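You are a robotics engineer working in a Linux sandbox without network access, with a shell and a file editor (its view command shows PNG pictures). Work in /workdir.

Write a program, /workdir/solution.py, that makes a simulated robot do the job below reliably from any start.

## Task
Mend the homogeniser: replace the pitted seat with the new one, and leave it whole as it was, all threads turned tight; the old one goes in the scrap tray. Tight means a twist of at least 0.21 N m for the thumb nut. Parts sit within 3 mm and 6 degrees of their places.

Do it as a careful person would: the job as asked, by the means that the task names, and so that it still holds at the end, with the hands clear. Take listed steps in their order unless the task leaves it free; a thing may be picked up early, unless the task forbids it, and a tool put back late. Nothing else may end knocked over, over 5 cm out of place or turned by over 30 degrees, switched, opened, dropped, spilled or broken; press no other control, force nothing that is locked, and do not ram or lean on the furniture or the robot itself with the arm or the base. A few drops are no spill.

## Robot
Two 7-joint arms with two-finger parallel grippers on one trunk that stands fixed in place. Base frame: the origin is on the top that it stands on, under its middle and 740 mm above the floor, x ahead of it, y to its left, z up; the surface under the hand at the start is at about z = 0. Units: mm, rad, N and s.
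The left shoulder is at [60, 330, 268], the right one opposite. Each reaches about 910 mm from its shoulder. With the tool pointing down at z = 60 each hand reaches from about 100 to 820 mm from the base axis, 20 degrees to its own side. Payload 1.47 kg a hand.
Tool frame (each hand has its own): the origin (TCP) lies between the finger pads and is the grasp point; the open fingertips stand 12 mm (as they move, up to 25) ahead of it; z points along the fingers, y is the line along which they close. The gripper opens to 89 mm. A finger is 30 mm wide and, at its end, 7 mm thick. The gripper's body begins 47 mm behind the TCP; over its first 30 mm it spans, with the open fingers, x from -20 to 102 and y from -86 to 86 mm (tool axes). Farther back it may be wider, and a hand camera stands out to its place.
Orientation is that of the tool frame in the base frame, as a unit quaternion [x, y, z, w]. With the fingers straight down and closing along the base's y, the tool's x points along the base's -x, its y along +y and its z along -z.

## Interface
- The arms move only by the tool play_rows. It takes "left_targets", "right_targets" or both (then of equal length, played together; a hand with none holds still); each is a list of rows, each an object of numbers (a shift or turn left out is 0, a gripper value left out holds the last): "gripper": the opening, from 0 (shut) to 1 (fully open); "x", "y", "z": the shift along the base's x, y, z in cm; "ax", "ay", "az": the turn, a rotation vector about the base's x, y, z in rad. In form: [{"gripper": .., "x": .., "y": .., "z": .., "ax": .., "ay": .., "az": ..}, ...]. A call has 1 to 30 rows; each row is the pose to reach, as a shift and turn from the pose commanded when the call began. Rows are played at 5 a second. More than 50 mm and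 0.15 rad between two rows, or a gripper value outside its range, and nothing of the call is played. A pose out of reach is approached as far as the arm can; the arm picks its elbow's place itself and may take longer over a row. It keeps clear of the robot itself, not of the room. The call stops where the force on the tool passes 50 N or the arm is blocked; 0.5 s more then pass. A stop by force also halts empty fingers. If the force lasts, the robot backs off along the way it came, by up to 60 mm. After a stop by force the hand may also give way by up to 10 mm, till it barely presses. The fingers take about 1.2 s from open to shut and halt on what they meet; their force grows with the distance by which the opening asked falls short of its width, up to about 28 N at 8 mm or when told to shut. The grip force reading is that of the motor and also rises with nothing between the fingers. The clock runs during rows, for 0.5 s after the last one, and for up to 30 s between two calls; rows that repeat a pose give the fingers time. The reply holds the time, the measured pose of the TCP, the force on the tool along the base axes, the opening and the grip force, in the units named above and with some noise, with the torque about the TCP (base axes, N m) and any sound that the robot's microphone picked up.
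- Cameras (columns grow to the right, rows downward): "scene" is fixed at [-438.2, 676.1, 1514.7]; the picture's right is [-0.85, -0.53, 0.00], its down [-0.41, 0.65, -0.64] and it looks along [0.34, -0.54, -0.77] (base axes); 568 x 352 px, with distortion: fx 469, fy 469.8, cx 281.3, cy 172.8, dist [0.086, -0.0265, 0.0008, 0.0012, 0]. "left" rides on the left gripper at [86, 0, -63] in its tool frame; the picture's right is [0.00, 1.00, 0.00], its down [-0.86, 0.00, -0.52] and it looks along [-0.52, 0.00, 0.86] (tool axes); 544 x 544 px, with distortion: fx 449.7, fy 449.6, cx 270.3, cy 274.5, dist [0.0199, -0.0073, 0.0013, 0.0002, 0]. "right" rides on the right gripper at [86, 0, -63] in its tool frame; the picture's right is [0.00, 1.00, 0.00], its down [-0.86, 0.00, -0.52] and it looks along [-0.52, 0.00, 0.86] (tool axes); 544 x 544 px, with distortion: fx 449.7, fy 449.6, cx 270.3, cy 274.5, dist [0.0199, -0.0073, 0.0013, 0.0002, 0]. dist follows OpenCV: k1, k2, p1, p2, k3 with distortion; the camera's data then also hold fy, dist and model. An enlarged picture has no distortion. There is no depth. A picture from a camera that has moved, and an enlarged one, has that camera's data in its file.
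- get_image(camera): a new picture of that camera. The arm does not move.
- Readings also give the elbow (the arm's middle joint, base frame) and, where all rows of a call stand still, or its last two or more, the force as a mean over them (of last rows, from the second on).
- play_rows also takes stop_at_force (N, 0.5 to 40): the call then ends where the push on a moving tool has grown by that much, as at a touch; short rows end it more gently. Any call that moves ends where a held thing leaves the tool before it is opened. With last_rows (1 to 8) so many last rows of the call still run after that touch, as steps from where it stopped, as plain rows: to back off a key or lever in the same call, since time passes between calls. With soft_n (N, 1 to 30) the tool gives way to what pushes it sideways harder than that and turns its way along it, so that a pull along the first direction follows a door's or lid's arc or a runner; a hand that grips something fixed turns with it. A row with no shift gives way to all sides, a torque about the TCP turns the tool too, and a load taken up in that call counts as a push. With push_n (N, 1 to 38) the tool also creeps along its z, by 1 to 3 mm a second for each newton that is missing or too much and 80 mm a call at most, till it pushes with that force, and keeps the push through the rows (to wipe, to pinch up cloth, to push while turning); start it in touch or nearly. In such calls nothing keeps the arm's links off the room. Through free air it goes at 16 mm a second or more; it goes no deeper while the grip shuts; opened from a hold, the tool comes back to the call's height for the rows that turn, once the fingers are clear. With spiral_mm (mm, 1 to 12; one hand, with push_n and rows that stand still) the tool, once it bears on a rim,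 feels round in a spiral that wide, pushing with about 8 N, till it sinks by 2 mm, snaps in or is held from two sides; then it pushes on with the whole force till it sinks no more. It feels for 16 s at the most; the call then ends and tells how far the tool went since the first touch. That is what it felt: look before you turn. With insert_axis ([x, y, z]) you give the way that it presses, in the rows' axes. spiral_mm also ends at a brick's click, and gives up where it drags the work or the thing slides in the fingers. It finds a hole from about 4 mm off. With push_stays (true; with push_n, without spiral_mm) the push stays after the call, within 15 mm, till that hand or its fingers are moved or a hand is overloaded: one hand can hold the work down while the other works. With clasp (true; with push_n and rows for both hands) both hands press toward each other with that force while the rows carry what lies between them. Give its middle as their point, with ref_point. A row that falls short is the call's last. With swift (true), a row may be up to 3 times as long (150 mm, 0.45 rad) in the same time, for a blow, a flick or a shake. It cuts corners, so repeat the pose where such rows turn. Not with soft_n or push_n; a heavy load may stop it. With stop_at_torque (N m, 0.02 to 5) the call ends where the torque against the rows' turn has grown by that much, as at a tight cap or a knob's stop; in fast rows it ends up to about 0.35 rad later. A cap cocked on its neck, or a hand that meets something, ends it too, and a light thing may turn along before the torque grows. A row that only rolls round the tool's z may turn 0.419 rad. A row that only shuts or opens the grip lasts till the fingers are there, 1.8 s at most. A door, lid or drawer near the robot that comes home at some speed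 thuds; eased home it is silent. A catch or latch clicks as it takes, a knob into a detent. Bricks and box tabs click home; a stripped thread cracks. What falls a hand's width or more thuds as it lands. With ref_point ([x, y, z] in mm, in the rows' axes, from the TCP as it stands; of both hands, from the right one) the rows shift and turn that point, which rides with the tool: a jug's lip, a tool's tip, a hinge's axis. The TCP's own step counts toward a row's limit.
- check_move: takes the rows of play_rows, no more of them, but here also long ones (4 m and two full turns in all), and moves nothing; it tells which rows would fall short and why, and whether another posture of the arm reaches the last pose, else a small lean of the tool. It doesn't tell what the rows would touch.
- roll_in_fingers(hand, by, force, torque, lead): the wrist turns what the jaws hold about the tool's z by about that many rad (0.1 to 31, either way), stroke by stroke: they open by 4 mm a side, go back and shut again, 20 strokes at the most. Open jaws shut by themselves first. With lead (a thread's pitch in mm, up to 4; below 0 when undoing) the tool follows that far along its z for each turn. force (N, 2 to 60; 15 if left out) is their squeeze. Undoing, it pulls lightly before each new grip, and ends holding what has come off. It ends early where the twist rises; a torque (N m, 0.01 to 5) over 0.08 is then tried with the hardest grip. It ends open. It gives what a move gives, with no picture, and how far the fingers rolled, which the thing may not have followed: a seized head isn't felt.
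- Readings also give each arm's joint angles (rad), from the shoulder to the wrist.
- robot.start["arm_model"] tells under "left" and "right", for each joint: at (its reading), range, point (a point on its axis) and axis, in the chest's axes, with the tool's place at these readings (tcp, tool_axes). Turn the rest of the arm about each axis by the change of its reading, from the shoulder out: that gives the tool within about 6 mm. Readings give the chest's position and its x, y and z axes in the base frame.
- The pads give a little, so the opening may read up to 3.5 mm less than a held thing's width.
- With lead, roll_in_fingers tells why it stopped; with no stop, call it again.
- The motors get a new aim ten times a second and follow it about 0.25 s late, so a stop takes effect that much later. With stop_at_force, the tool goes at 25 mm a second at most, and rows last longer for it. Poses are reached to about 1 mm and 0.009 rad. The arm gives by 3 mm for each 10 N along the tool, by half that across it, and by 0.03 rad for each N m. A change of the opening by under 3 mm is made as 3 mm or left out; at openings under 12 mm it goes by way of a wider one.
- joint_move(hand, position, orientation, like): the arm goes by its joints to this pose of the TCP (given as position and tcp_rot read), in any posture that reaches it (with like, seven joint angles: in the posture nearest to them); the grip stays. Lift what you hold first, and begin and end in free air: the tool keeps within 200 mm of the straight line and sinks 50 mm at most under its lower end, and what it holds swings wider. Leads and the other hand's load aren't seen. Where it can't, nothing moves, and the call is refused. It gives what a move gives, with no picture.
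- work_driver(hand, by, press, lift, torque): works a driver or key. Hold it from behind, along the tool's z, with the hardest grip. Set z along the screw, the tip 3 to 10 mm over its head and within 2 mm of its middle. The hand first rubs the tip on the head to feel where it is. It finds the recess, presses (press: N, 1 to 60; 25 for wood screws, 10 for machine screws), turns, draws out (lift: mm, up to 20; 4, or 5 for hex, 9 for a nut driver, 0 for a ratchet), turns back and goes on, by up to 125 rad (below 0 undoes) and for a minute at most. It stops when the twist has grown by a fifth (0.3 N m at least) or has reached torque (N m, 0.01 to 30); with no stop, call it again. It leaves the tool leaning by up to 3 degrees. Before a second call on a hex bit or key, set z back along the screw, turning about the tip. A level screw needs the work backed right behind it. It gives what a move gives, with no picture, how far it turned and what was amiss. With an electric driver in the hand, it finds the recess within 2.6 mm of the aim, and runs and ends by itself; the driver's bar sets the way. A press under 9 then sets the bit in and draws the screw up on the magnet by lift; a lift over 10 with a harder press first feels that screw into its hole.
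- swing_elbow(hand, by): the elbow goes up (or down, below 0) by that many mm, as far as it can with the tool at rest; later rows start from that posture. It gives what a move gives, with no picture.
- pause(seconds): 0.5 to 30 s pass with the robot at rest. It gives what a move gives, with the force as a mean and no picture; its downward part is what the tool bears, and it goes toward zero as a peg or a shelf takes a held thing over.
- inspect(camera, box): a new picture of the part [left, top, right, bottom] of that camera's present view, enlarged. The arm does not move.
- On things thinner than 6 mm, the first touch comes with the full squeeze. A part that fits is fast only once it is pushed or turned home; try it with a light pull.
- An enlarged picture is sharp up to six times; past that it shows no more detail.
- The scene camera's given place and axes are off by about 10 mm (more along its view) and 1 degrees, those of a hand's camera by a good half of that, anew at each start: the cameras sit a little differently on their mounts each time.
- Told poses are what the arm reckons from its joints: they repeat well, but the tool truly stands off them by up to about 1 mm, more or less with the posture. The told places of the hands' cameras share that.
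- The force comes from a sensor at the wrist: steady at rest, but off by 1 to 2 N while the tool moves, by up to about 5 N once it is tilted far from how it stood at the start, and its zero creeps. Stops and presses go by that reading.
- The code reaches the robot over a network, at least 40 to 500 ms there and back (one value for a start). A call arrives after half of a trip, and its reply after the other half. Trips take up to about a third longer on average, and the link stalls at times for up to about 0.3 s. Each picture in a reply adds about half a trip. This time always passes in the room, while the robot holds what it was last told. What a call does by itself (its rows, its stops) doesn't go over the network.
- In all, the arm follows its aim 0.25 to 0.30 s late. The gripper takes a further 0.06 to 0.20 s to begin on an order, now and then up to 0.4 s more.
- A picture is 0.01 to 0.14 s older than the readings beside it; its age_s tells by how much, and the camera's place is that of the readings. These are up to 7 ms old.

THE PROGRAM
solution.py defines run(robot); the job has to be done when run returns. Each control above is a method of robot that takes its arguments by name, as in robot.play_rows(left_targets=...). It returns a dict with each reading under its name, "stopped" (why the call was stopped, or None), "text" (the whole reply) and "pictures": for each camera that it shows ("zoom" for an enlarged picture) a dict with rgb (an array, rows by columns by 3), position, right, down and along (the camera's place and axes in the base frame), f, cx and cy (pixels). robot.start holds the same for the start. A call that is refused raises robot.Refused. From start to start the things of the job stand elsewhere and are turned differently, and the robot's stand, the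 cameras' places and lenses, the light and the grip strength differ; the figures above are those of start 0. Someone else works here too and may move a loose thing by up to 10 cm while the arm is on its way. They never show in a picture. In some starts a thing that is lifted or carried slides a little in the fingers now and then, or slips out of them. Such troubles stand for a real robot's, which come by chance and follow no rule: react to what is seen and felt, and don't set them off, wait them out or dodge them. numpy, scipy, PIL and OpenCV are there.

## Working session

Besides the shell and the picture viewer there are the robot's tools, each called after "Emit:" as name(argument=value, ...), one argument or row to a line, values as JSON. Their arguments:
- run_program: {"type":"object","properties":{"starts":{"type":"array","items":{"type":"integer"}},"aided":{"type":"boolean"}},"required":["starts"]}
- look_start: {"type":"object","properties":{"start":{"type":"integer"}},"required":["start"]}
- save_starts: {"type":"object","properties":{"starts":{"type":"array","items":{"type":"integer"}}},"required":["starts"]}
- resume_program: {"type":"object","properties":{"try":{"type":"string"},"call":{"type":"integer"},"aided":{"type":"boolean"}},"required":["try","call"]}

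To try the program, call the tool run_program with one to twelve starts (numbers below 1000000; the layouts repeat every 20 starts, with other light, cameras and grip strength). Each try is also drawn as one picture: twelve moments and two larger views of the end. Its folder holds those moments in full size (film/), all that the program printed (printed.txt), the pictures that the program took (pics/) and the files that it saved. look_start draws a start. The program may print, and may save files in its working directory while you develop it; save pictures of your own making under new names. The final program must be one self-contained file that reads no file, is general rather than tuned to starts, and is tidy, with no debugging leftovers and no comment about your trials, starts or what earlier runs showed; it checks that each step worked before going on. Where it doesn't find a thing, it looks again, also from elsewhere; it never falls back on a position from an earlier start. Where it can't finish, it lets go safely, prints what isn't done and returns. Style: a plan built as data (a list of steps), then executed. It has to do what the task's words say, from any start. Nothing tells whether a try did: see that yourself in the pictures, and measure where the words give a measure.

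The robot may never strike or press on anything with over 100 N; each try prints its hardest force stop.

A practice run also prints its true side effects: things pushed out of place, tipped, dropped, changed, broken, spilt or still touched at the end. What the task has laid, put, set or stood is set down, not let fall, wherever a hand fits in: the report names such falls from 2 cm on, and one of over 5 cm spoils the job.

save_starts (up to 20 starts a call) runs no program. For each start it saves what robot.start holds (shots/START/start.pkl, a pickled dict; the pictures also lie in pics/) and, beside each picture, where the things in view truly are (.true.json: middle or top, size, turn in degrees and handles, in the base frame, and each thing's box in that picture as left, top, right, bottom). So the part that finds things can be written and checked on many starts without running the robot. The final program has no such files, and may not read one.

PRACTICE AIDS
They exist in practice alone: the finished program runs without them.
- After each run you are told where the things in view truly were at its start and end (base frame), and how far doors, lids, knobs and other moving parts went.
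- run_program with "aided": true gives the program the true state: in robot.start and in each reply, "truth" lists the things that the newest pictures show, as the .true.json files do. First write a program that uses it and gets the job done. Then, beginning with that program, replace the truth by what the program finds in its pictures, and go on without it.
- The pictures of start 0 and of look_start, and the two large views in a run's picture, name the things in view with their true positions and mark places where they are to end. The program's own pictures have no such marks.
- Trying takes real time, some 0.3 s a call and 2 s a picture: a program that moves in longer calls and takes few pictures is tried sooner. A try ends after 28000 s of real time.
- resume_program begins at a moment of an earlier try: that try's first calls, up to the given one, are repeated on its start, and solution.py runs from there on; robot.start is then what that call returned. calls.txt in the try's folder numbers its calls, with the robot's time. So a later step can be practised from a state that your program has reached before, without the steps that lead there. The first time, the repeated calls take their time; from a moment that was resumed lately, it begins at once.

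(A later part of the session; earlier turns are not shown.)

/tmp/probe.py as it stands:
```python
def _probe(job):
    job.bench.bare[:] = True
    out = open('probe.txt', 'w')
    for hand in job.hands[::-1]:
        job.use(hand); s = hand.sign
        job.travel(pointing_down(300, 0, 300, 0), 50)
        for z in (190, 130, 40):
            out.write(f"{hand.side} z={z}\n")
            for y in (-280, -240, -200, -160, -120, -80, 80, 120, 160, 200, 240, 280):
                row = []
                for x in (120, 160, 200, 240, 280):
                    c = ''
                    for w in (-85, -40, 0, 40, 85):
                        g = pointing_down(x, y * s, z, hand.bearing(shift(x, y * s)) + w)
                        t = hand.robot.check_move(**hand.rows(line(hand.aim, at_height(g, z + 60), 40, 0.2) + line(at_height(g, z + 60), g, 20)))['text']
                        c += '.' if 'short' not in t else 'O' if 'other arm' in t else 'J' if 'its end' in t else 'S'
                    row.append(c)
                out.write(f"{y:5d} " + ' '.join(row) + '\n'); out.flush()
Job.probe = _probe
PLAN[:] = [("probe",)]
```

```bash
cd /workdir; sed -n 1,270p src/6_job.py
```

```text
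# ------------------------------------------------------------------------------------------------ the job

CLEARANCE = 25.0    # kept under the hand and what it holds on the way
FAR = 1.4           # the stretch beyond which a place is left to the other hand
STROKE = 170.0      # of the wrist, in turning a nut
TIGHT = 0.45        # N m, well over the 0.21 that is asked
ELBOW_ROOM = 140.0  # liked between a thing that is set aside and the robot or anything unknown
PITCHES = (-20, 55)     # between which the hand can work close to the bench

# Places of the TCP, with y to the hand's own side, from which it looks over the bench.
SURVEY = ((300, 130, 420), (330, 470, 420))
# Shifts from the block, heights, and turns of the wrist, from which a camera's mount is measured.
CALIBRATION = ((0, 0, 240, 0), (0, 0, 200, 65), (-30, 30, 260, 30), (0, 0, 200, -65), (20, -20, 180, -20),
               (30, 0, 220, 45), (30, 0, 220, -45), (20, 0, 190, 15), (0, -30, 230, -35))


class Job:
    def __init__(self, robot):
        self.scene = Scene()
        self.bench, self.things, self.block = self.scene.bench, self.scene.things, self.scene.things["block"]
        self.hands = [Hand(robot, side) for side in ("left", "right")]
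        self.hand = self.hands[0]       # the one at work; the other one rests
        self.failures = []              # poses of the tool in which it met something unforeseen

    # ---- getting about

    def use(self, hand):
        if hand is not self.hand:
            self.travel(self.hand.rest)
            self.hand = hand

    def serves(self, hand, goal):
        """Whether the hand can work at the goal, or at least no worse than the other one."""
        return hand.stretch(goal) <= max(FAR, min(other.stretch(goal) for other in self.hands))

    def handiest(self, thing, goal=None):
        """The hand that can best take the thing; it is a help if it can bring it to the goal, too."""

        def cost(hand):
            onward = 0 if goal is None else min(hand.stretch(goal), 1) if self.serves(hand, goal) else 1.6
            return self.effort(thing, hand)(self.best_grip(thing, hand)) + onward + 0.1 * (hand is not self.hand)

        return min(self.hands, key=cost)

    def way_to(self, goal, gap=None):
        """The lowest of a few ways, round and over what stands on the bench, that the arm can follow to the goal."""
        hand, held = self.hand, self.hand.held
        start, turn, body = hand.aim, hand.turn_to(goal), hull(max(hand.gap, gap or 0))
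        if held:
            load = [apply(inverse(hand.pose) @ thing.pose, thing.points[::3]) for thing in self.scene.load(held)]
            body = np.vstack([body, *load])
        ground = self.bench.heights(self.scene.besides(held), margin=12)
        step = step_between(start, turned(goal, -turn))
        share = np.linspace(0, 1, 2 + int(max(np.linalg.norm(step[:2]) / 20, abs(turn) / 8)))
        aside = np.cross(unit(step[:3] * (1, 1, 0)), (0, 0, 1)) * np.sin(np.pi * share)[:, None]
        ways = []
        for bend, turning in itertools.product((0, -70, 70, -150, 150), (share, share * 2, share * 2 - 1)):
            way = [shift(*bend * side) @ turned(stepped(start, step * part), turn * np.clip(done, 0, 1))
                   for part, side, done in zip(share, aside, turning)]
            levels = np.array([self.bench.lowest(ground, body, pose) + CLEARANCE for pose in way])
            if not held:
                levels = np.maximum(levels, [pose[2, 3] for pose in way])
            levels = ndimage.grey_closing(ndimage.maximum_filter1d(levels, 3), 9, mode="nearest")
            cost = levels.mean() + levels.max() / 2 + abs(bend) / 5 + 50 * max(map(hand.stretch, way))
            ways.append((cost, [at_height(pose, z) for pose, z in zip(way, levels)]))
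        for _, way in sorted(ways, key=lambda item: item[0]):
            way[0] = at_height(way[0], max(way[0][2, 3], start[2, 3]))
            way[-1] = at_height(way[-1], max(way[-1][2, 3], goal[2, 3]))
            poses = [pose for one, other in zip([start, *way], [*way, goal]) if np.abs(one - other).max() > 1e-6
                     for pose in line(one, other, 25 if held else 45)] or [goal]
            if hand.can_play(poses):
                return poses
        return None

    def travel(self, goal, gap=None):
        if not self.try_travel(goal, gap):
            self.hand.failures.append(goal)
            raise Trouble(f"the {self.hand.side} hand has no way to {goal[:3, 3].round()}")

    def try_travel(self, goal, gap):
        way = self.way_to(goal, gap)
        if not way and self.hand.bend < 0:
            self.hand.unflip()
            way = self.way_to(goal, gap)
        if way:
            self.hand.play(way, None if self.hand.held else gap)
            self.hand.arrive(goal)
        return bool(way)

    def touchdown(self, tool, gap):
        """The height at which the tool, lowered in that pose, would come to the known things."""
        return self.bench.lowest(self.bench.relief(self.scene.known(), margin=12), hull(gap), tool)

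    def effort(self, thing, hand):
        """A measure of how ill a pose of the tool suits the arm, and the room round the thing."""
        ground = self.bench.heights(self.scene.besides(thing.chain()[0]), margin=8)
        body = hull(thing.width + 20)

        def measure(tool):
            setbacks = sum(0.3 + (np.linalg.norm(step_between(tool, failure)[3:]) < 0.4)
                           for failure in self.failures + hand.failures if apart(tool, failure) < 25)
            return hand.strain(tool) + max(0, self.bench.lowest(ground, body, tool) - tool[2, 3]) / 40 + setbacks

        return measure

    def best_grip(self, thing, hand):
        """The pose in which to take the thing. On the block, the fingers must pass beside the studs. A round
        thing that has tipped is best taken across its lean, and so that pitching the hand will right it.
        A bar on its side is taken by its upper edge, beside what it may bear."""
        tilt, lean, pose = tilt_of(thing.pose), lean_of(thing.pose), thing.pose
        if thing.on_its_side:
            edge = upright(*thing.centre[:2], thing.bottom + thing.width, lean)
            grips = [(edge @ pointing_down(0, along, 12, turn), 0) for along in (-33, 33) for turn in (90, 270)]
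        elif thing.round and thing.tipped:
            ways = [(lean, PITCHES[0], 0), (lean + 180, min(PITCHES[0] + tilt, 30), 0.1),
                    *((heading, 0, 0.6) for heading in range(0, 360, 15))]
            grips = [(pointing_down(*thing.centre[:2], thing.bottom + 2.5 + 15 * abs(np.sin(np.radians(pitch))),
                                    heading, pitch) @ shift(z=-fingertip(thing.width)), cost)
                     for heading, pitch, cost in ways]
        else:
            if thing.round or tilt < 3:
                pose = upright(*pose[:3, 3], yaw_of(pose))
            grips = [(pose @ pointing_down(0, 0, thing.grasp, turn), 0)
                     for turn in range(0, 360, 30 if thing.round and not thing.fitted else 180)]
        effort = self.effort(thing, hand)
        return min(grips, key=lambda grip: effort(grip[0]) + grip[1])[0]

    # ---- finding things

    def views_from(self, stations):
        """A view from each of the stations that the arm can get to."""
        return (self.hand.look() for station in stations if self.try_travel(station, FULL_GAP))

    def look_at(self, thing):
        """A view from close over the thing, if the arm can get there."""
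        root, gap, grip = thing.chain()[0], thing.width + 18, self.best_grip(thing, self.hand)
        tool = pointing_down(*root.centre[:2], 190, heading_of(grip))
        if self.try_travel(at_height(tool, max(130, self.touchdown(tool, gap) + 45)) if root.base else tool, gap):
            return self.hand.look()
        self.hand.failures.append(grip)
        return None

    def visit(self, thing, goal=None):
        """Brings a hand over the thing, and makes sure of its pose and of those of the things that bear it."""
        for attempt in range(8):
            self.use(self.handiest(thing, goal))
            view = self.look_at(thing)
            if not (view or thing.fallen):
                continue
            missing = next((link for link in thing.chain()
                            if link.fallen or view and not self.scene.confirm(view, link)), None)
            if missing is None:
                return
            before = missing.centre
            if not (view and self.scene.discover([view], missing)):
                missing.dead_ends += [before] * (attempt > 0)
                self.hunt(missing)
            elif missing.fallen and np.linalg.norm((missing.centre - before)[:2]) < 20:
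                missing.fallen = not missing.parked
                if missing is thing:
                    return
        raise Trouble(f"no hand gets a close look at the {thing.name}")

    def hunt(self, thing, *views):
        """Looks for a thing that is not where it was, in the given views and then from ever farther off."""
        x, y, _ = thing.centre
        stations = [(x - 40, y, 260), (x - 40, y + 130, 320), (x - 40, y - 130, 320), (x + 60, y, 320),
                    *((ahead, side * aside, z) for ahead, aside, z in SURVEY for side in (1, -1))]
        more = self.views_from(pointing_down(max(x, 190), y, z, 0, 25) for x, y, z in stations)
        if not any(self.scene.discover([view], thing) for view in itertools.chain(views, more)):
            thing.dead_ends = []
            raise Trouble(f"the {thing.name} is nowhere to be seen")

    # ---- taking and placing

    def lower(self, z, force):
        """Goes down towards the height till the hand meets that force, and returns by how much it fell short."""
        self.hand.move_to_height(z, 2.5, stop_at_force=force)
        return self.hand.pose[2, 3] - z

    def reach_for(self, thing, grip):
        """Brings the open fingers down round the thing; beside a fallen one, they may come to rest on an edge."""
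        hand, gap = self.hand, thing.width + (24 if thing.fallen else 18)
        self.travel(at_height(grip, hand.aim[2, 3]), gap)
        top = max(apply(part.pose, part.points)[:, 2].max() for part in self.scene.load(thing))
        clear = max(self.touchdown(grip, gap), top + fingertip(gap)) + 12
        hand.move_to_height(np.clip(clear, grip[2, 3], hand.aim[2, 3]))
        short = self.lower(grip[2, 3], 6)
        if short > (8 if thing.fallen else 2.5):
            self.failures.append(grip)
            raise Trouble(f"the fingers met something on their way to the {thing.name}")
        if short > 1.5:
            hand.move(shift(z=2) @ hand.aim)

    def lift(self):
        """Draws the held thing straight up till it is free of the block or the bench."""
        hand, thing = self.hand, self.hand.held
        free = STUD_TOP + 8 if apart(thing.pose, self.block.pose) < 60 else 30
        if hand.move_to_height(hand.aim[2, 3] + max(0, free - thing.bottom), 5, stop_at_force=15):
            raise Trouble(f"the {thing.name} caught on something as it was lifted")

    def lay_flat(self, bar):
        """Leans a bar that lies on its side past its balance, and lets it sink onto its foot."""
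        hand, grip, half = self.hand, self.best_grip(bar, self.hand), bar.middle[2]
        angles = np.linspace(0, np.degrees(np.arctan2(2 * half, bar.width)) + 18, 12)
        edges = [upright(*bar.centre[:2], bar.bottom, lean_of(bar.pose) + side) @ shift(x=half)
                 for side in ((180, 0) if bar.reversible else (180,))]
        ways = [[shift(z=1) @ edge @ spin("y", angle) @ inverse(edge) @ grip for angle in angles] for edge in edges]
        effort = self.effort(bar, hand)
        self.reach_for(bar, grip)
        hand.grip(0)
        hand.play(min(ways, key=lambda way: effort(way[-1])), stop_at_force=15)
        hand.grip(hand.gap + 6)
        hand.move(hand.aim @ shift(z=-40), 5)
        self.visit(bar)
        if bar.on_its_side:
            raise Trouble(f"the {bar.name} still lies on its side")

    def take(self, thing):
        """Picks up a thing that has just been found."""
        if thing.on_its_side:
            self.lay_flat(thing)
        self.reach_for(thing, self.best_grip(thing, self.hand))
        self.hand.grip(0)
        self.hand.seize(thing)
        self.lift()

    def tool_for(self, pose, turns):
        """The pose of the tool that brings the held thing to the pose; a round thing may be turned, too."""
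        thing = self.hand.held
        return min((turned(pose, turn) @ inverse(thing.offset) for turn in (turns if thing.round else (0,))),
                   key=self.effort(thing, self.hand))

    def release(self):
        hand = self.hand
        thing = hand.let_go()
        hand.grip(max(thing.width, hand.gap) + 18)
        hand.move_to_height(hand.aim[2, 3] + 40, 12)

    def lay(self, pose):
        """Sets the held thing down at the pose."""
        hand, thing = self.hand, self.hand.held
        tool = self.tool_for(pose, range(0, 360, 30))
        self.travel(shift(z=CLEARANCE + 5) @ tool)
        standing = tool @ thing.offset
        if self.scene.confirm(hand.look(), thing) and not thing.fallen:
            tool = standing @ inverse(thing.offset)
        hand.move(shift(z=12) @ tool, 8, stop_at_force=4)
        if self.lower(tool[2, 3] - 8, 3) > 8 + (12 if thing.fallen else 6):
            self.failures += [turned(tool, turn) for turn in range(0, 360, 45)]
            raise Trouble(f"something is in the way where the {thing.name} is to stand")
        self.release()
        thing.put(standing, self.scene.tray_at(standing))

    def stance(self):
        """The pose nearest to upright in which the hand can set the held thing down on the origin."""
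        thing = self.hand.held
        pitch = np.clip(np.degrees(np.arctan2(thing.offset[0, 2], -thing.offset[2, 2])), *PITCHES)
        pose = pointing_down(0, 0, 0, 0, pitch) @ thing.offset
        pose = spin("z", -yaw_of(pose)) @ shift(*-pose[:3, 3]) @ pose
        return shift(z=-apply(pose, thing.points)[:, 2].min()) @ pose

    def free_spot(self, near):
        """A pose on the open bench, close to the given one, where the held thing can stand and be taken again."""
        thing, effort, stance = self.hand.held, self.effort(self.hand.held, self.hand), self.stance()
        spots = self.bench.spots(self.scene.besides(thing), max(thing.radius + 25, 55))
        cramped = np.maximum(0, ELBOW_ROOM - self.bench.at(self.bench.room([]), spots))
        costs = np.linalg.norm(spots - near[:3, 3], axis=1) / 200 + cramped / 80
        options = [(upright(*spots[k], turn) @ stance, costs[k]) for k in np.argsort(costs)[:150]
                   for turn in (range(0, 360, 30) if thing.round else (yaw_of(thing.pose),))]
```

```bash
cd /workdir; sed -n 270,520p src/6_job.py
```

```text
                   for turn in (range(0, 360, 30) if thing.round else (yaw_of(thing.pose),))]
        options.sort(key=lambda option: effort(option[0] @ inverse(thing.offset)) + option[1])
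        poses = [pose for pose, _ in options]
        while poses:
            if self.way_to(poses[0] @ inverse(thing.offset)):
                return poses[0]
            poses = [pose for pose in poses if apart(pose, poses[0]) > 50]
        raise Trouble(f"there is no room on the bench for the {thing.name}")

    def park(self, thing):
        """Moves the thing till it is seen to stand upright on the bench."""
        for _ in range(6):
            self.visit(thing)
            if thing.parked:
                return
            self.take(thing)
            self.lay(self.free_spot(self.block.pose))
        raise Trouble(f"the {thing.name} cannot be stood on the bench")

    def fetch(self, thing, goal):
        """Picks up the thing, upright and with a hand that can take it to the goal; it may take several moves."""
        for moves in range(6):
            self.visit(thing, goal)
            ready = thing.fitted or thing.parked
            self.take(thing)
            if ready and (self.serves(self.hand, goal) or moves > 3):
                return
            self.lay(self.free_spot(shift(250)))
        raise Trouble(f"the {thing.name} cannot be got hold of in the right way")

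    def slide_home(self):
        """Lines the held part up over its place, by eye, and lowers it as far as it goes by itself."""
        hand, thing = self.hand, self.hand.held
        rest = THREAD_START if "nut" in thing.name else thing.place[2, 3]
        turns = range(0, 360, 30 if "nut" in thing.name else 180)
        about = yaw_of(inverse(thing.place) @ self.tool_for(thing.place, turns) @ thing.offset)

        def over():
            return at_height(thing.place, STUD_TOP + 7) @ spin("z", about) @ inverse(thing.offset)

        def sink(force):
            self.lower(hand.pose[2, 3] - (thing.pose[2, 3] - rest) - 8, force)

        for _ in range(4):
            self.travel(over())
            view = hand.look()
            if not self.scene.confirm(view, self.block):
                self.hunt(self.block, view)
                continue
            if not self.scene.confirm(view, thing):
                raise Trouble(f"the {thing.name} cannot be seen in the fingers")
            hand.move(over(), 4)
            for way_down in (lambda: sink(6), lambda: sink(8), hand.feel) * 2:
                way_down()
                if thing.pose[2, 3] < rest + 2.5:
                    break
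            if rest - 6.5 < thing.pose[2, 3] < rest + 2.5:
                thing.fallen, thing.screwed = False, 0.0
                return
            hand.move_to_height(over()[2, 3], 10)
        raise Trouble(f"the {thing.name} does not slide home")

    # ---- turning nuts

    def meet(self, nut):
        """Brings the open fingers round a nut that has just been found; returns the middle of the wrist's strokes."""
        hand, effort = self.hand, self.effort(nut, self.hand)
        x, y, z = nut.pose[:3, 3]
        ahead = pointing_down(x, y, z + nut.grasp, hand.bearing(nut.pose))
        middle = min((turned(ahead, turn) for turn in range(-60, 61, 15)),
                     key=lambda pose: sum(effort(turned(pose, STROKE * part)) for part in np.linspace(-0.5, 0.5, 7)))
        self.reach_for(nut, middle)
        return heading_of(middle)

    def regrip(self, nut, heading):
        hand = self.hand
        if hand.gap < nut.width + 6:
            hand.grip(nut.width + 12)
        hand.play(line(hand.aim, turned(hand.aim, wrap(heading - heading_of(hand.aim))), 10, 0.4))
        hand.grip(0)
        if abs(hand.gap - nut.width) > 4:
            raise Trouble(f"the fingers missed the {nut.name}")

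    def wind(self, nut, middle, rise):
        """Turns a nut, stroke by stroke, so that it rises or sinks by so much; tells whether it met a stop."""
        hand, degrees = self.hand, 360 * rise / PITCH
        strokes = int(np.ceil(abs(degrees) / STROKE))
        for _ in range(strokes):
            self.regrip(nut, middle - degrees / strokes / 2)
            before = heading_of(hand.pose)
            stopped = hand.turn(degrees / strokes, **({"stop_at_torque": 0.15} if rise < 0 else {}))
            nut.screwed += wrap(before - heading_of(hand.pose)) * PITCH / 360
            if stopped:
                return True
        return False

    def comes_off(self):
        """Tries by a light pull whether the nut in the fingers has left its thread."""
        hand, start = self.hand, self.hand.aim
        if hand.move(shift(z=5) @ start, 1, stop_at_force=4):
            hand.move(start)
            return False
        return True

    # ---- the steps of the plan

    def survey(self):
        """Looks over the bench with both hands, and finds the block and the trays."""
        views = []
        for hand in self.hands[::-1]:
            self.use(hand)
            views += self.views_from(pointing_down(ahead, aside * hand.sign, z, 0, 25) for ahead, aside, z in SURVEY)
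        for thing in (self.block, *self.scene.trays):
            if not self.scene.discover(views, thing):
                raise Trouble(f"the {thing.name} is nowhere to be seen")
        self.bench.learn(views, self.scene.known())

    def calibrate(self, side):
        """Measures how a hand's camera sits on its mount, from views of the block from several sides."""
        self.use(next(hand for hand in self.hands if hand.side == side))
        hand, block, sightings = self.hand, self.block, []
        for view in self.views_from(pointing_down(*block.pose[:2, 3] + (x, y), z, hand.bearing(block.pose) + turn)
                                    for x, y, z, turn in CALIBRATION):
            pose, score = self.scene.recognise(view, block, [(block.pose, grid(20, 2.5, (-9, 0, 9)))],
                                               (8, 8, 8, 2, 2, 3), 2, with_load=True)
            if score > SURE:
                sightings.append((view.pose, pose))
            elif not sightings:
                self.hunt(block, view)
            if len(sightings) == 5:
                break
        if len(sightings) < 4:
            raise Trouble("the block cannot be made out from all sides")
        change, pose = hand_eye(sightings, block.points[::8], block.pose)
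        hand.camera = hand.camera @ change
        block.put(pose)

    def unscrew(self, name):
        nut = self.things[name]
        self.visit(nut)
        if nut.fitted:
            middle = self.meet(nut)
            self.wind(nut, middle, max(0.1, THREAD_START + 0.7 - nut.pose[2, 3]))
            for _ in range(8):
                if self.comes_off():
                    break
                self.wind(nut, middle, 0.4 * PITCH)
            else:
                raise Trouble(f"the {name} does not come off")
            nut.put(at_height(nut.pose, self.hand.pose[2, 3] - nut.grasp), self.block)
            self.hand.seize(nut)
            self.lift()
            self.lay(self.free_spot(self.block.pose))
        self.park(nut)

    def take_off(self, name):
        self.park(self.things[name])

    def scrap(self, name):
        thing, tray = self.things[name], self.things["scrap tray"]
        self.visit(tray)
        self.fetch(thing, tray.pose)
        self.lay(tray.pose @ shift(z=TRAY_FLOOR))
        self.visit(thing)
        if thing.on is not tray:
            raise Trouble(f"the {name} is not in the {tray.name}")

    def fit(self, name):
        thing = self.things[name]

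        def sits():
            return not thing.fallen and (thing.fitted if "nut" in name else thing.is_home())

        if thing.fitted:
            self.visit(thing)
        if not sits():
            self.fetch(thing, thing.place)
            self.slide_home()
            self.release()
            self.visit(thing)
        if not sits():
            raise Trouble(f"the {name} does not sit right")

    def run_down(self, name):
        """Screws a nut down to its own height and no farther, so that the yoke stays level on the spring.
        The count of its turns is finer than the eye, which only checks that the nut has followed."""
        nut, stops = self.things[name], 0
        length = THREAD_START - nut.home[2, 3]
        for _ in range(6):
            self.fit(name)
            if length - nut.screwed < 0.2 or stops > 1:
                if nut.pose[2, 3] < nut.place[2, 3] + 2:
                    return
                nut.screwed = THREAD_START - nut.pose[2, 3]
            stops += self.wind(nut, self.meet(nut), nut.screwed - length)
            self.hand.grip(nut.width + 18)
        raise Trouble(f"the {name} does not run down its thread")

    def tighten(self, *names):
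        """Turns the nuts by turns, since they bear on each other through the yoke, till all take the full twist."""
        twists, took = [TIGHT / 2] + [TIGHT] * 15, []
        for name, twist in zip(itertools.cycle(names), twists):
            nut = self.things[name]
            self.visit(nut)
            self.meet(nut)
            took.append(self.hand.roll(60, twist) and twist == TIGHT)
            self.hand.grip(nut.width + 18)
            if all(took[-len(names):]):
                return
        raise Trouble("the nuts do not get tight")

    def inspect(self, *names):
        for name in names:
            thing = self.things[name]
            self.visit(thing)
            if not thing.is_home():
                raise Trouble(f"the {name} does not sit right")

    # ---- after a trouble, and at the end

    def free_hand(self):
        """Sets down what the hand holds, opens it and draws it up the way it came."""
        hand, thing = self.hand, self.hand.held
        if thing and apart(thing.pose, thing.place) < 5 and thing.pose[2, 3] < STUD_TOP:
            self.lower(hand.aim[2, 3] - (thing.pose[2, 3] - thing.place[2, 3]), 5)
            self.release()
        elif thing:
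            self.lay(self.free_spot(thing.pose))
        else:
            hand.grip(min(max(hand.gap + 12, 40), FULL_GAP))
            if apart(hand.aim, hand.arrival) < 5:
                hand.move(at_height(hand.arrival, hand.aim[2, 3]))
        hand.move_to_height(max(hand.aim[2, 3], 190), 12)

    def set_down(self):
        """The last resort: lowers what the hand holds onto whatever is under it."""
        if self.hand.held:
            self.lower(self.hand.held.grasp - 5, 4)
            self.release()

    def stand_clear(self):
        self.travel(self.hand.rest)
```

```bash
cd /workdir; cat runs/043_start1/printed.txt | cut -c1-200 | head -40; echo ------; cat runs/043_start2/printed.txt | cut -c1-200 | head -40; cat dev/spy.py; cat dev/probe.py
```

```text
341 dropped first nut [(0, 114.0), (90, 14.0)]
424 parked first nut [0, 0] 83
459 dropped first nut [(0, 114.0), (90, 14.0)]
627 do 4: the fingers met something on their way to the first nut
1005 do 4: no hand gets a close look at the first nut
1344 do 4: no hand gets a close look at the first nut
1557 do 4: no hand gets a close look at the first nut
1570 Not done: do 4; do 5; do 6; do 7
------
186 dropped new seat [(90, 12.0)]
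196 do 1: the left hand has no way to [208.  78. 130.]
309 parked new seat [0] 123
328 do 2: the right hand could not go on (stopped in row 22 (right hand): the force on the tool passed its limit at 50 N (the readings are from after the stop); the commanded pose is now the measured 
370 dropped new seat [(0, 9.0)]
371 parked new seat [0] 1
407 dropped new seat [(90, 12.0)]
482 parked new seat [180] 75
492 The homogeniser is mended.


# ---------------- spy (development only)
import builtins, pickle, time as _time, traceback
_LOG = open('log.txt', 'w'); _SHOTS = []; _S = dict(t=0, truth={}, job=None, read=None)
def log(*a): builtins.print(f"{_S['t']:6.1f}", *a, file=_LOG, flush=True)
def print(*a): log('PRINT', *a); builtins.print(f"{_S['t']:.0f}", *a)
def _f(p): return f"({p[0,3]:.1f},{p[1,3]:.1f},{p[2,3]:.1f} y{yaw_of(p):.1f} t{tilt_of(p):.1f})"
_NAMES = {'block': 'homogeniser block', 'guide': 'valve guide', 'plunger': 'valve plunger', 'spring': 'valve spring', 'first nut': 'thumb nut', 'second nut': 'thumb nut'}
def _true(thing, pose):
    L = _S['truth'].get(_NAMES.get(thing.name, thing.name))
    if not L or pose is None: return ''
    c = apply(pose, thing.middle); t = min(L, key=lambda t: np.linalg.norm(c - t['centre']))
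    return f"err {np.round(c - t['centre'], 1)} true yaw {t['yaw']} tilt {t['tilt']}"
class _Spy:
    def __init__(s, r): s.r = r; s.start = r.start; s.Refused = r.Refused; s.n = 0
    def __getattr__(s, name):
        def call(**kw):
            r = getattr(s.r, name)(**kw); s.n += 1
            if r.get('truth'):
                for n in {t['name'] for t in r['truth']}: _S['truth'][n] = [t for t in r['truth'] if t['name'] == n]
            if 'time' in r: _S['t'] = r['time']
            if 'spiral_mm' in kw: log('SPIRAL')
            if name == 'check_move':
                if 'short' in r['text']: log('CHECK', r['text'][:200])
            elif name != 'get_image':
                h = kw.get('hand') or ('left' if 'left_targets' in kw else 'right'); rows = kw.get(h + '_targets', [])
                P = frame(r[h + '_position'], Rotation.from_quat(r[h + '_tcp_rot']))
                extra = [l[:170] for l in r['text'].split('\n') if l.strip() and not l.startswith(('time', 'left_', 'right_', 'chest', 'left joints', 'right joints', 'stopped', 'stops so'))]
                log(f"  #{s.n} {h[0]} {name[:4]}{len(rows)} {r[h+'_position']} h{heading_of(P):.0f} F{r[h+'_contact_force']} Tz{r[h+'_ft_torque'][2]} g{r[h+'_finger_gap']} J{np.degrees(r[h+'_joint angles']).round().astype(int).tolist()}".replace(', ',','), (r['stopped'] or '')[:90], extra or '')
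            else: _S['pic'] = r['pictures'][kw['camera']]
            return r
        return call
def _wrap(cls, name, after=None, before=None):
    old = getattr(cls, name)
    def new(self, *a, **k):
        if before: before(self, *a, **k)
        out = old(self, *a, **k)
        if after: after(self, out, *a, **k)
        return out
    setattr(cls, name, new)
def _looked(hand, view):
    job = _S['job']
    _SHOTS.append(dict(tag=_S.get('step', ''), hand=hand.side, pic=_S['pic'], cam=view.pose, tool=hand.pose, gap=hand.gap, white=view.white, truth=dict(_S['truth']), t=_S['t'], fits=[],
        belief={t.name: (getattr(t.on, 'name', None) if not isinstance(t.on, Hand) else 'HAND', t.pose) for t in job.scene.known()}))
    log(f"  look {len(_SHOTS)-1}")
def _recognised(scene, out, view, thing, *a, **k):
    _SHOTS[-1]['fits'].append((thing.name, *out))
    log(f"    see {thing.name} {out[1]:.2f}", '' if out[0] is None else _f(out[0]), _true(thing, out[0]), 'HELD' if isinstance(thing.on, Hand) else '')
_wrap(Hand, 'look', _looked); _wrap(Scene, 'recognise', _recognised)
_wrap(Job, '__init__', lambda job, *a: _S.update(job=job))
for _n in {s[0] for s in PLAN} | {'free_hand'}:
    _wrap(Job, _n, before=lambda job, *a, _n=_n: (_S.update(step=f"{_n} {' '.join(a)}"), log('STEP', _n, *a, f"cpu {_time.process_time():.0f}")))
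_wrap(Job, 'calibrate', lambda job, *a: log('mount', job.hand.side, np.round(step_between(shift(86, 0, -63) @ spin('y', -31.1) @ spin('z', 90), job.hand.camera) * ([1]*3 + [57.3]*3), 2), _f(job.block.pose)))
_STATES = {}
def _state(job):
    name = lambda on: None if on is None else on.side if isinstance(on, Hand) else on.name
    return dict(things={t.name: (name(t.on), t.offset) for t in job.things.values()}, fallen=[t.name for t in job.things.values() if t.fallen], bare=np.packbits(job.bench.bare), hand=job.hand.side,
        hands={h.side: {k: getattr(h, k) for k in ('aim', 'camera', 'white', 'pose', 'gap', 'wrist', 'twist', 'bend', 'posture')} for h in job.hands})
def _keep(job, *a, _n): _STATES[_S['spy'].n] = (( _n, *a), _state(job)); log('   state at call', _S['spy'].n)
for _n in {s[0] for s in PLAN}: _wrap(Job, _n, before=lambda job, *a, _n=_n: _keep(job, *a, _n=_n))
def _played(hand, out, *a, **k):
    d = step_between(hand.aim, hand.pose); _LOG.write(f"        dev {np.round(d[:3], 1)} {np.round(np.degrees(d[3:]), 1)}\n") if _DEV else 0
_DEV = False
_wrap(Hand, 'play', _played)
_RESUME = _EXTRA = None
_TURNS = {}
def _noted(hand, out, reply):
    hand.twist = reply[f'{hand.side}_ft_torque'][2]
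    if _S['job'] and _S.get('step', '').startswith(('run_down', 'tighten', 'inspect')):
        for n in ('first nut', 'second nut'):
            nut = _S['job'].things[n]; L = [t for t in _S['truth'].get('thumb nut', []) if np.linalg.norm((nut.centre - t['centre'])[:2]) < 8]
            if L: tot, last = _TURNS.get(n, (0, L[0]['yaw'])); _TURNS[n] = (tot + wrap(last - L[0]['yaw']), L[0]['yaw'])
_wrap(Hand, 'note', _noted)
if hasattr(Job, 'tighten'): _wrap(Job, 'tighten', lambda job, *a: _TURNS and print('turns', [round(v[0]) for v in _TURNS.values()]), lambda job, *a: _TURNS and print('before', [round(v[0]) for v in _TURNS.values()]))
_run = run
def run(robot):
    spy = _S['spy'] = _Spy(robot)
    if _RESUME:
        import base64, zlib
        spy.n, step, st = pickle.loads(zlib.decompress(base64.b64decode(_RESUME)))
        PLAN[:] = PLAN[PLAN.index(step):]
        if _EXTRA: PLAN[:] = list(_EXTRA[0]) + PLAN[:_EXTRA[1]]
        spy.start = dict(robot.start, pictures={s: dict(position=[0, 0, 0], right=[1, 0, 0], down=[0, 1, 0], along=[0, 0, 1]) for s in ('left', 'right')})
        def restore(job, *a):
            by = {**job.things, **{h.side: h for h in job.hands}, None: None}
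            for n, (on, off) in st['things'].items(): job.things[n].on, job.things[n].offset = by[on], off
            for n in st.get('fallen', []): job.things[n].fallen = True
            for h in job.hands: vars(h).update(dict(bend=50, posture=[0.536, 0.213, 0.222, 1.597, -0.047, 1.335, 0] if h.sign > 0 else [-1.058, -0.51, 0.48, 2.098, 0.23, 1.508, 0]), **st['hands'][h.side]) if 'bend' not in st['hands'][h.side] else vars(h).update(st['hands'][h.side])
            job.hand = by[st['hand']]; job.bench.bare = np.unpackbits(st['bare'])[:job.bench.bare.size].reshape(job.bench.bare.shape) > 0
        for s in ('left', 'right'):
            for k, v in (('position', [0, 0, 0]), ('tcp_rot', [0, 0, 0, 1]), ('finger_gap', 0), ('ft_torque', [0, 0, 0]), ('joint angles', [0] * 7)): spy.start.setdefault(f'{s}_{k}', v)
        _wrap(Job, '__init__', restore)
    try: _run(spy)
    except Exception: print(traceback.format_exc()[-900:])
    finally: pickle.dump(_SHOTS, open('log.pkl', 'wb')); pickle.dump(_STATES, open('states.pkl', 'wb'))

def _tn(nut):
    return min(_S['truth'].get('thumb nut', []), key=lambda t: np.linalg.norm(nut.centre - t['centre']))
def _spin(job, name, degrees, step, stop=9):
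    """turns by degrees (>0 undoes) in steps, printing torque/true yaw"""
    nut = job.things[name]; job.visit(nut); hand = job.hand; middle = job.meet(nut); out = []; sign = np.sign(degrees); left = abs(degrees)
    while left > 0:
        job.regrip(nut, middle - sign * 80); gone = 0; out.append('|')
        while left > 0 and gone + step <= 160:
            hand.turn(sign * step); gone += step; left -= step
            out.append(f"{_tn(nut)['yaw']:.0f}:{-sign * hand.twist * 100:.0f}")
            if -sign * hand.twist > stop: left = 0
    y = _S['truth']['yoke'][0]
    print(name, degrees, ' '.join(out), 'z', _tn(nut)['centre'][2], _tn(nut)['foot_top_z'], 'yoke', y['tilt'], y['foot_top_z']); hand.grip(nut.width + 18)
Job.spin = _spin
def _plan(*steps):
    PLAN[3:] = [('do', str(k)) for k in range(len(steps))]
    Job.do = lambda job, k: getattr(job, steps[int(k)][0])(*steps[int(k)][1:])
def _down(job, name):
    nut = job.things[name]; job.visit(nut); hand = job.hand; middle = job.meet(nut); out = []; total = 0; last = _tn(nut)['yaw']; key = None
    for stroke in range(15):
        job.regrip(nut, middle + 80); step = 80 if stroke < 12 else 10
        for _ in range(160 // step):
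            hand.turn(-step); t = _tn(nut); total += wrap(last - t['yaw']); last = t['yaw']; k = (t['centre'][2] + t['foot_top_z'][0] + 8.5) / 2
            if (k != key and (total < 100 or total > 2000)) or hand.twist > 0.07: out.append(f"{total:.0f}:{k:.2f}:{hand.twist * 100:.0f}")
            key = k
            if hand.twist > 0.27: break
        if hand.twist > 0.27: break
    y = _S['truth']['yoke'][0]
    print(name, ' '.join(out), 'end', total, 'yaw', last, 'yoke', y['tilt']); hand.grip(nut.width + 18)
Job.down = _down

def _pressed(job, name, force):
    thing = job.things[name]; job.fetch(thing, thing.place); job.slide_home(); hand = job.hand; z0 = hand.pose[2, 3]
    hand.move_to_height(hand.aim[2, 3] - 14, 1, stop_at_force=force); z1 = hand.pose[2, 3]
    print('pressed', name, round(z0, 1), round(z1, 1), _S['truth'][_NAMES.get(name, name)][0]['foot_top_z'])
    job.release(); job.visit(thing)
Job.pressed = _pressed
def _far(job, name, strokes):
    nut = job.things[name]; job.visit(nut); hand = job.hand; middle = job.meet(nut); out = []; total = 0; last = _tn(nut)['yaw']
    for stroke in range(strokes):
        job.regrip(nut, middle + 80); step = 80 if stroke < 12 else 20
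        for _ in range(160 // step):
            hand.turn(-step); nut.put(at_height(nut.pose, hand.pose[2, 3] - nut.grasp), job.block); t = _tn(nut); total += wrap(last - t['yaw']); last = t['yaw']; k = (t['centre'][2] + t['foot_top_z'][0] + 8.5) / 2
            if hand.twist > 0.09: out.append(f"{total:.0f}:{k:.2f}:{hand.twist * 100:.0f}")
            if hand.twist > 0.27: break
        if hand.twist > 0.27: break
    print(name, ' '.join(out[-12:]), 'end', total, k, 'yaw', last); hand.grip(nut.width + 18)
Job.far = _far
def _touch(job, gap, z, force, turn=0):
    job.visit(job.things['yoke']); hand = job.hand; b = job.block.pose
    tool = min((pointing_down(*b[:2, 3], z + fingertip(gap), yaw_of(b) + turn + t) for t in (0, 180)), key=hand.strain)
    job.travel(shift(z=45) @ tool, gap); hand.grip(gap); hand.move(shift(z=6) @ tool, 10); job.lower(tool[2, 3] - 4, 3); out = []
    for _ in range(30):
        r = hand.robot.play_rows(**hand.rows([shift(z=-0.5) @ hand.aim] * 3)); hand.aim = shift(z=-0.5) @ hand.aim; hand.note(r); f = r[hand.side + '_contact_force'][2]
        out.append(f"{hand.pose[2, 3]:.1f}:{f:.0f}")
        if abs(f) > force: break
    print('touch', hand.side, ' '.join(out[:5]), '..', out[-1]); hand.move_to_height(tool[2, 3] + 45, 10)
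Job.touch = _touch
_TOT = {}
def _to(job, name, goal, step, stop=0.5, show=True):
    """turns till the true count reaches goal"""
    nut = job.things[name]; job.visit(nut); hand = job.hand; middle = job.meet(nut); out = []; total = _TOT.get(name, 0); last = _tn(nut)['yaw']; sign = np.sign(goal - total); idle = 0
    def left(): return sign * (goal - total) > 1.5 and idle < 12 and abs(hand.twist) < stop
    while left():
        job.regrip(nut, middle + sign * 80); gone = 0
        while left() and gone + step <= 160:
            d = min(step, abs(goal - total)); hand.turn(-sign * d); gone += d; t = _tn(nut); m = wrap(last - t['yaw']); total += m; last = t['yaw']; idle = idle + 1 if abs(m) < 0.3 * d else 0
            out.append(f"{total:.0f}:{sign * hand.twist * 100:.0f}")
    _TOT[name] = total
    if show: print(name[0], ' '.join(out), 'yoke', _S['truth']['yoke'][0]['tilt'])
    hand.grip(nut.width + 18)
Job.to = _to
def _roll(job, name, by, **kw):
    nut = job.things[name]; job.visit(nut); hand = job.hand; job.meet(nut); last = _tn(nut)['yaw']
    r = hand.robot.roll_in_fingers(hand=hand.side, by=by, **kw); hand.note(r); hand.aim = hand.pose; t = _tn(nut); _TOT[name] = _TOT.get(name, 0) + wrap(last - t['yaw'])
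    print('roll', name[0], by, kw, 'went', wrap(last - t['yaw']), _TOT[name], r['stopped'], [l for l in r['text'].split('\n') if l.strip() and not l.startswith(('time', 'left_', 'right_', 'chest', 'head', 'left joints', 'right joints', 'stopped', 'stops so'))])
    hand.grip(nut.width + 18)
Job.roll = lambda job, name, by, kw: _roll(job, name, by, **kw)
def _drop(job, name, p0, p1, z, roll=0):
    thing = job.things[name]; job.park(thing); hand = job.hand; effort = job.effort(thing, hand)
    grip = job.best_grip(thing, hand) if not p0 else min((pointing_down(*thing.centre[:2], 2.5 + 15 * abs(np.sin(np.radians(p0))), h, p0) @ shift(z=-fingertip(thing.width)) for h in range(0, 360, 30)), key=effort)
    job.reach_for(thing, grip); hand.grip(0); hand.seize(thing); job.lift(); spot = job.free_spot(shift(330, 150 * hand.sign))[:2, 3]
    for pose in sorted((pointing_down(*spot, z, h, p1) @ spin('x', roll) for h in range(0, 360, 30)), key=effort):
        if job.try_travel(pose, None): break
    hand.let_go(fallen=True); hand.grip(70); hand.move_to_height(190); job.look_at(thing)
    _S['t0'] = _S['t']; print('dropped', name, [(t['tilt'], t['centre'][2]) for t in _S['truth'][_NAMES.get(name, name)]])
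def _mend(job, name):
    job.park(job.things[name]); print('parked', name, [t['tilt'] for t in _S['truth'][_NAMES.get(name, name)]], round(_S['t'] - _S['t0']))
Job.drop, Job.mend = _drop, _mend
```

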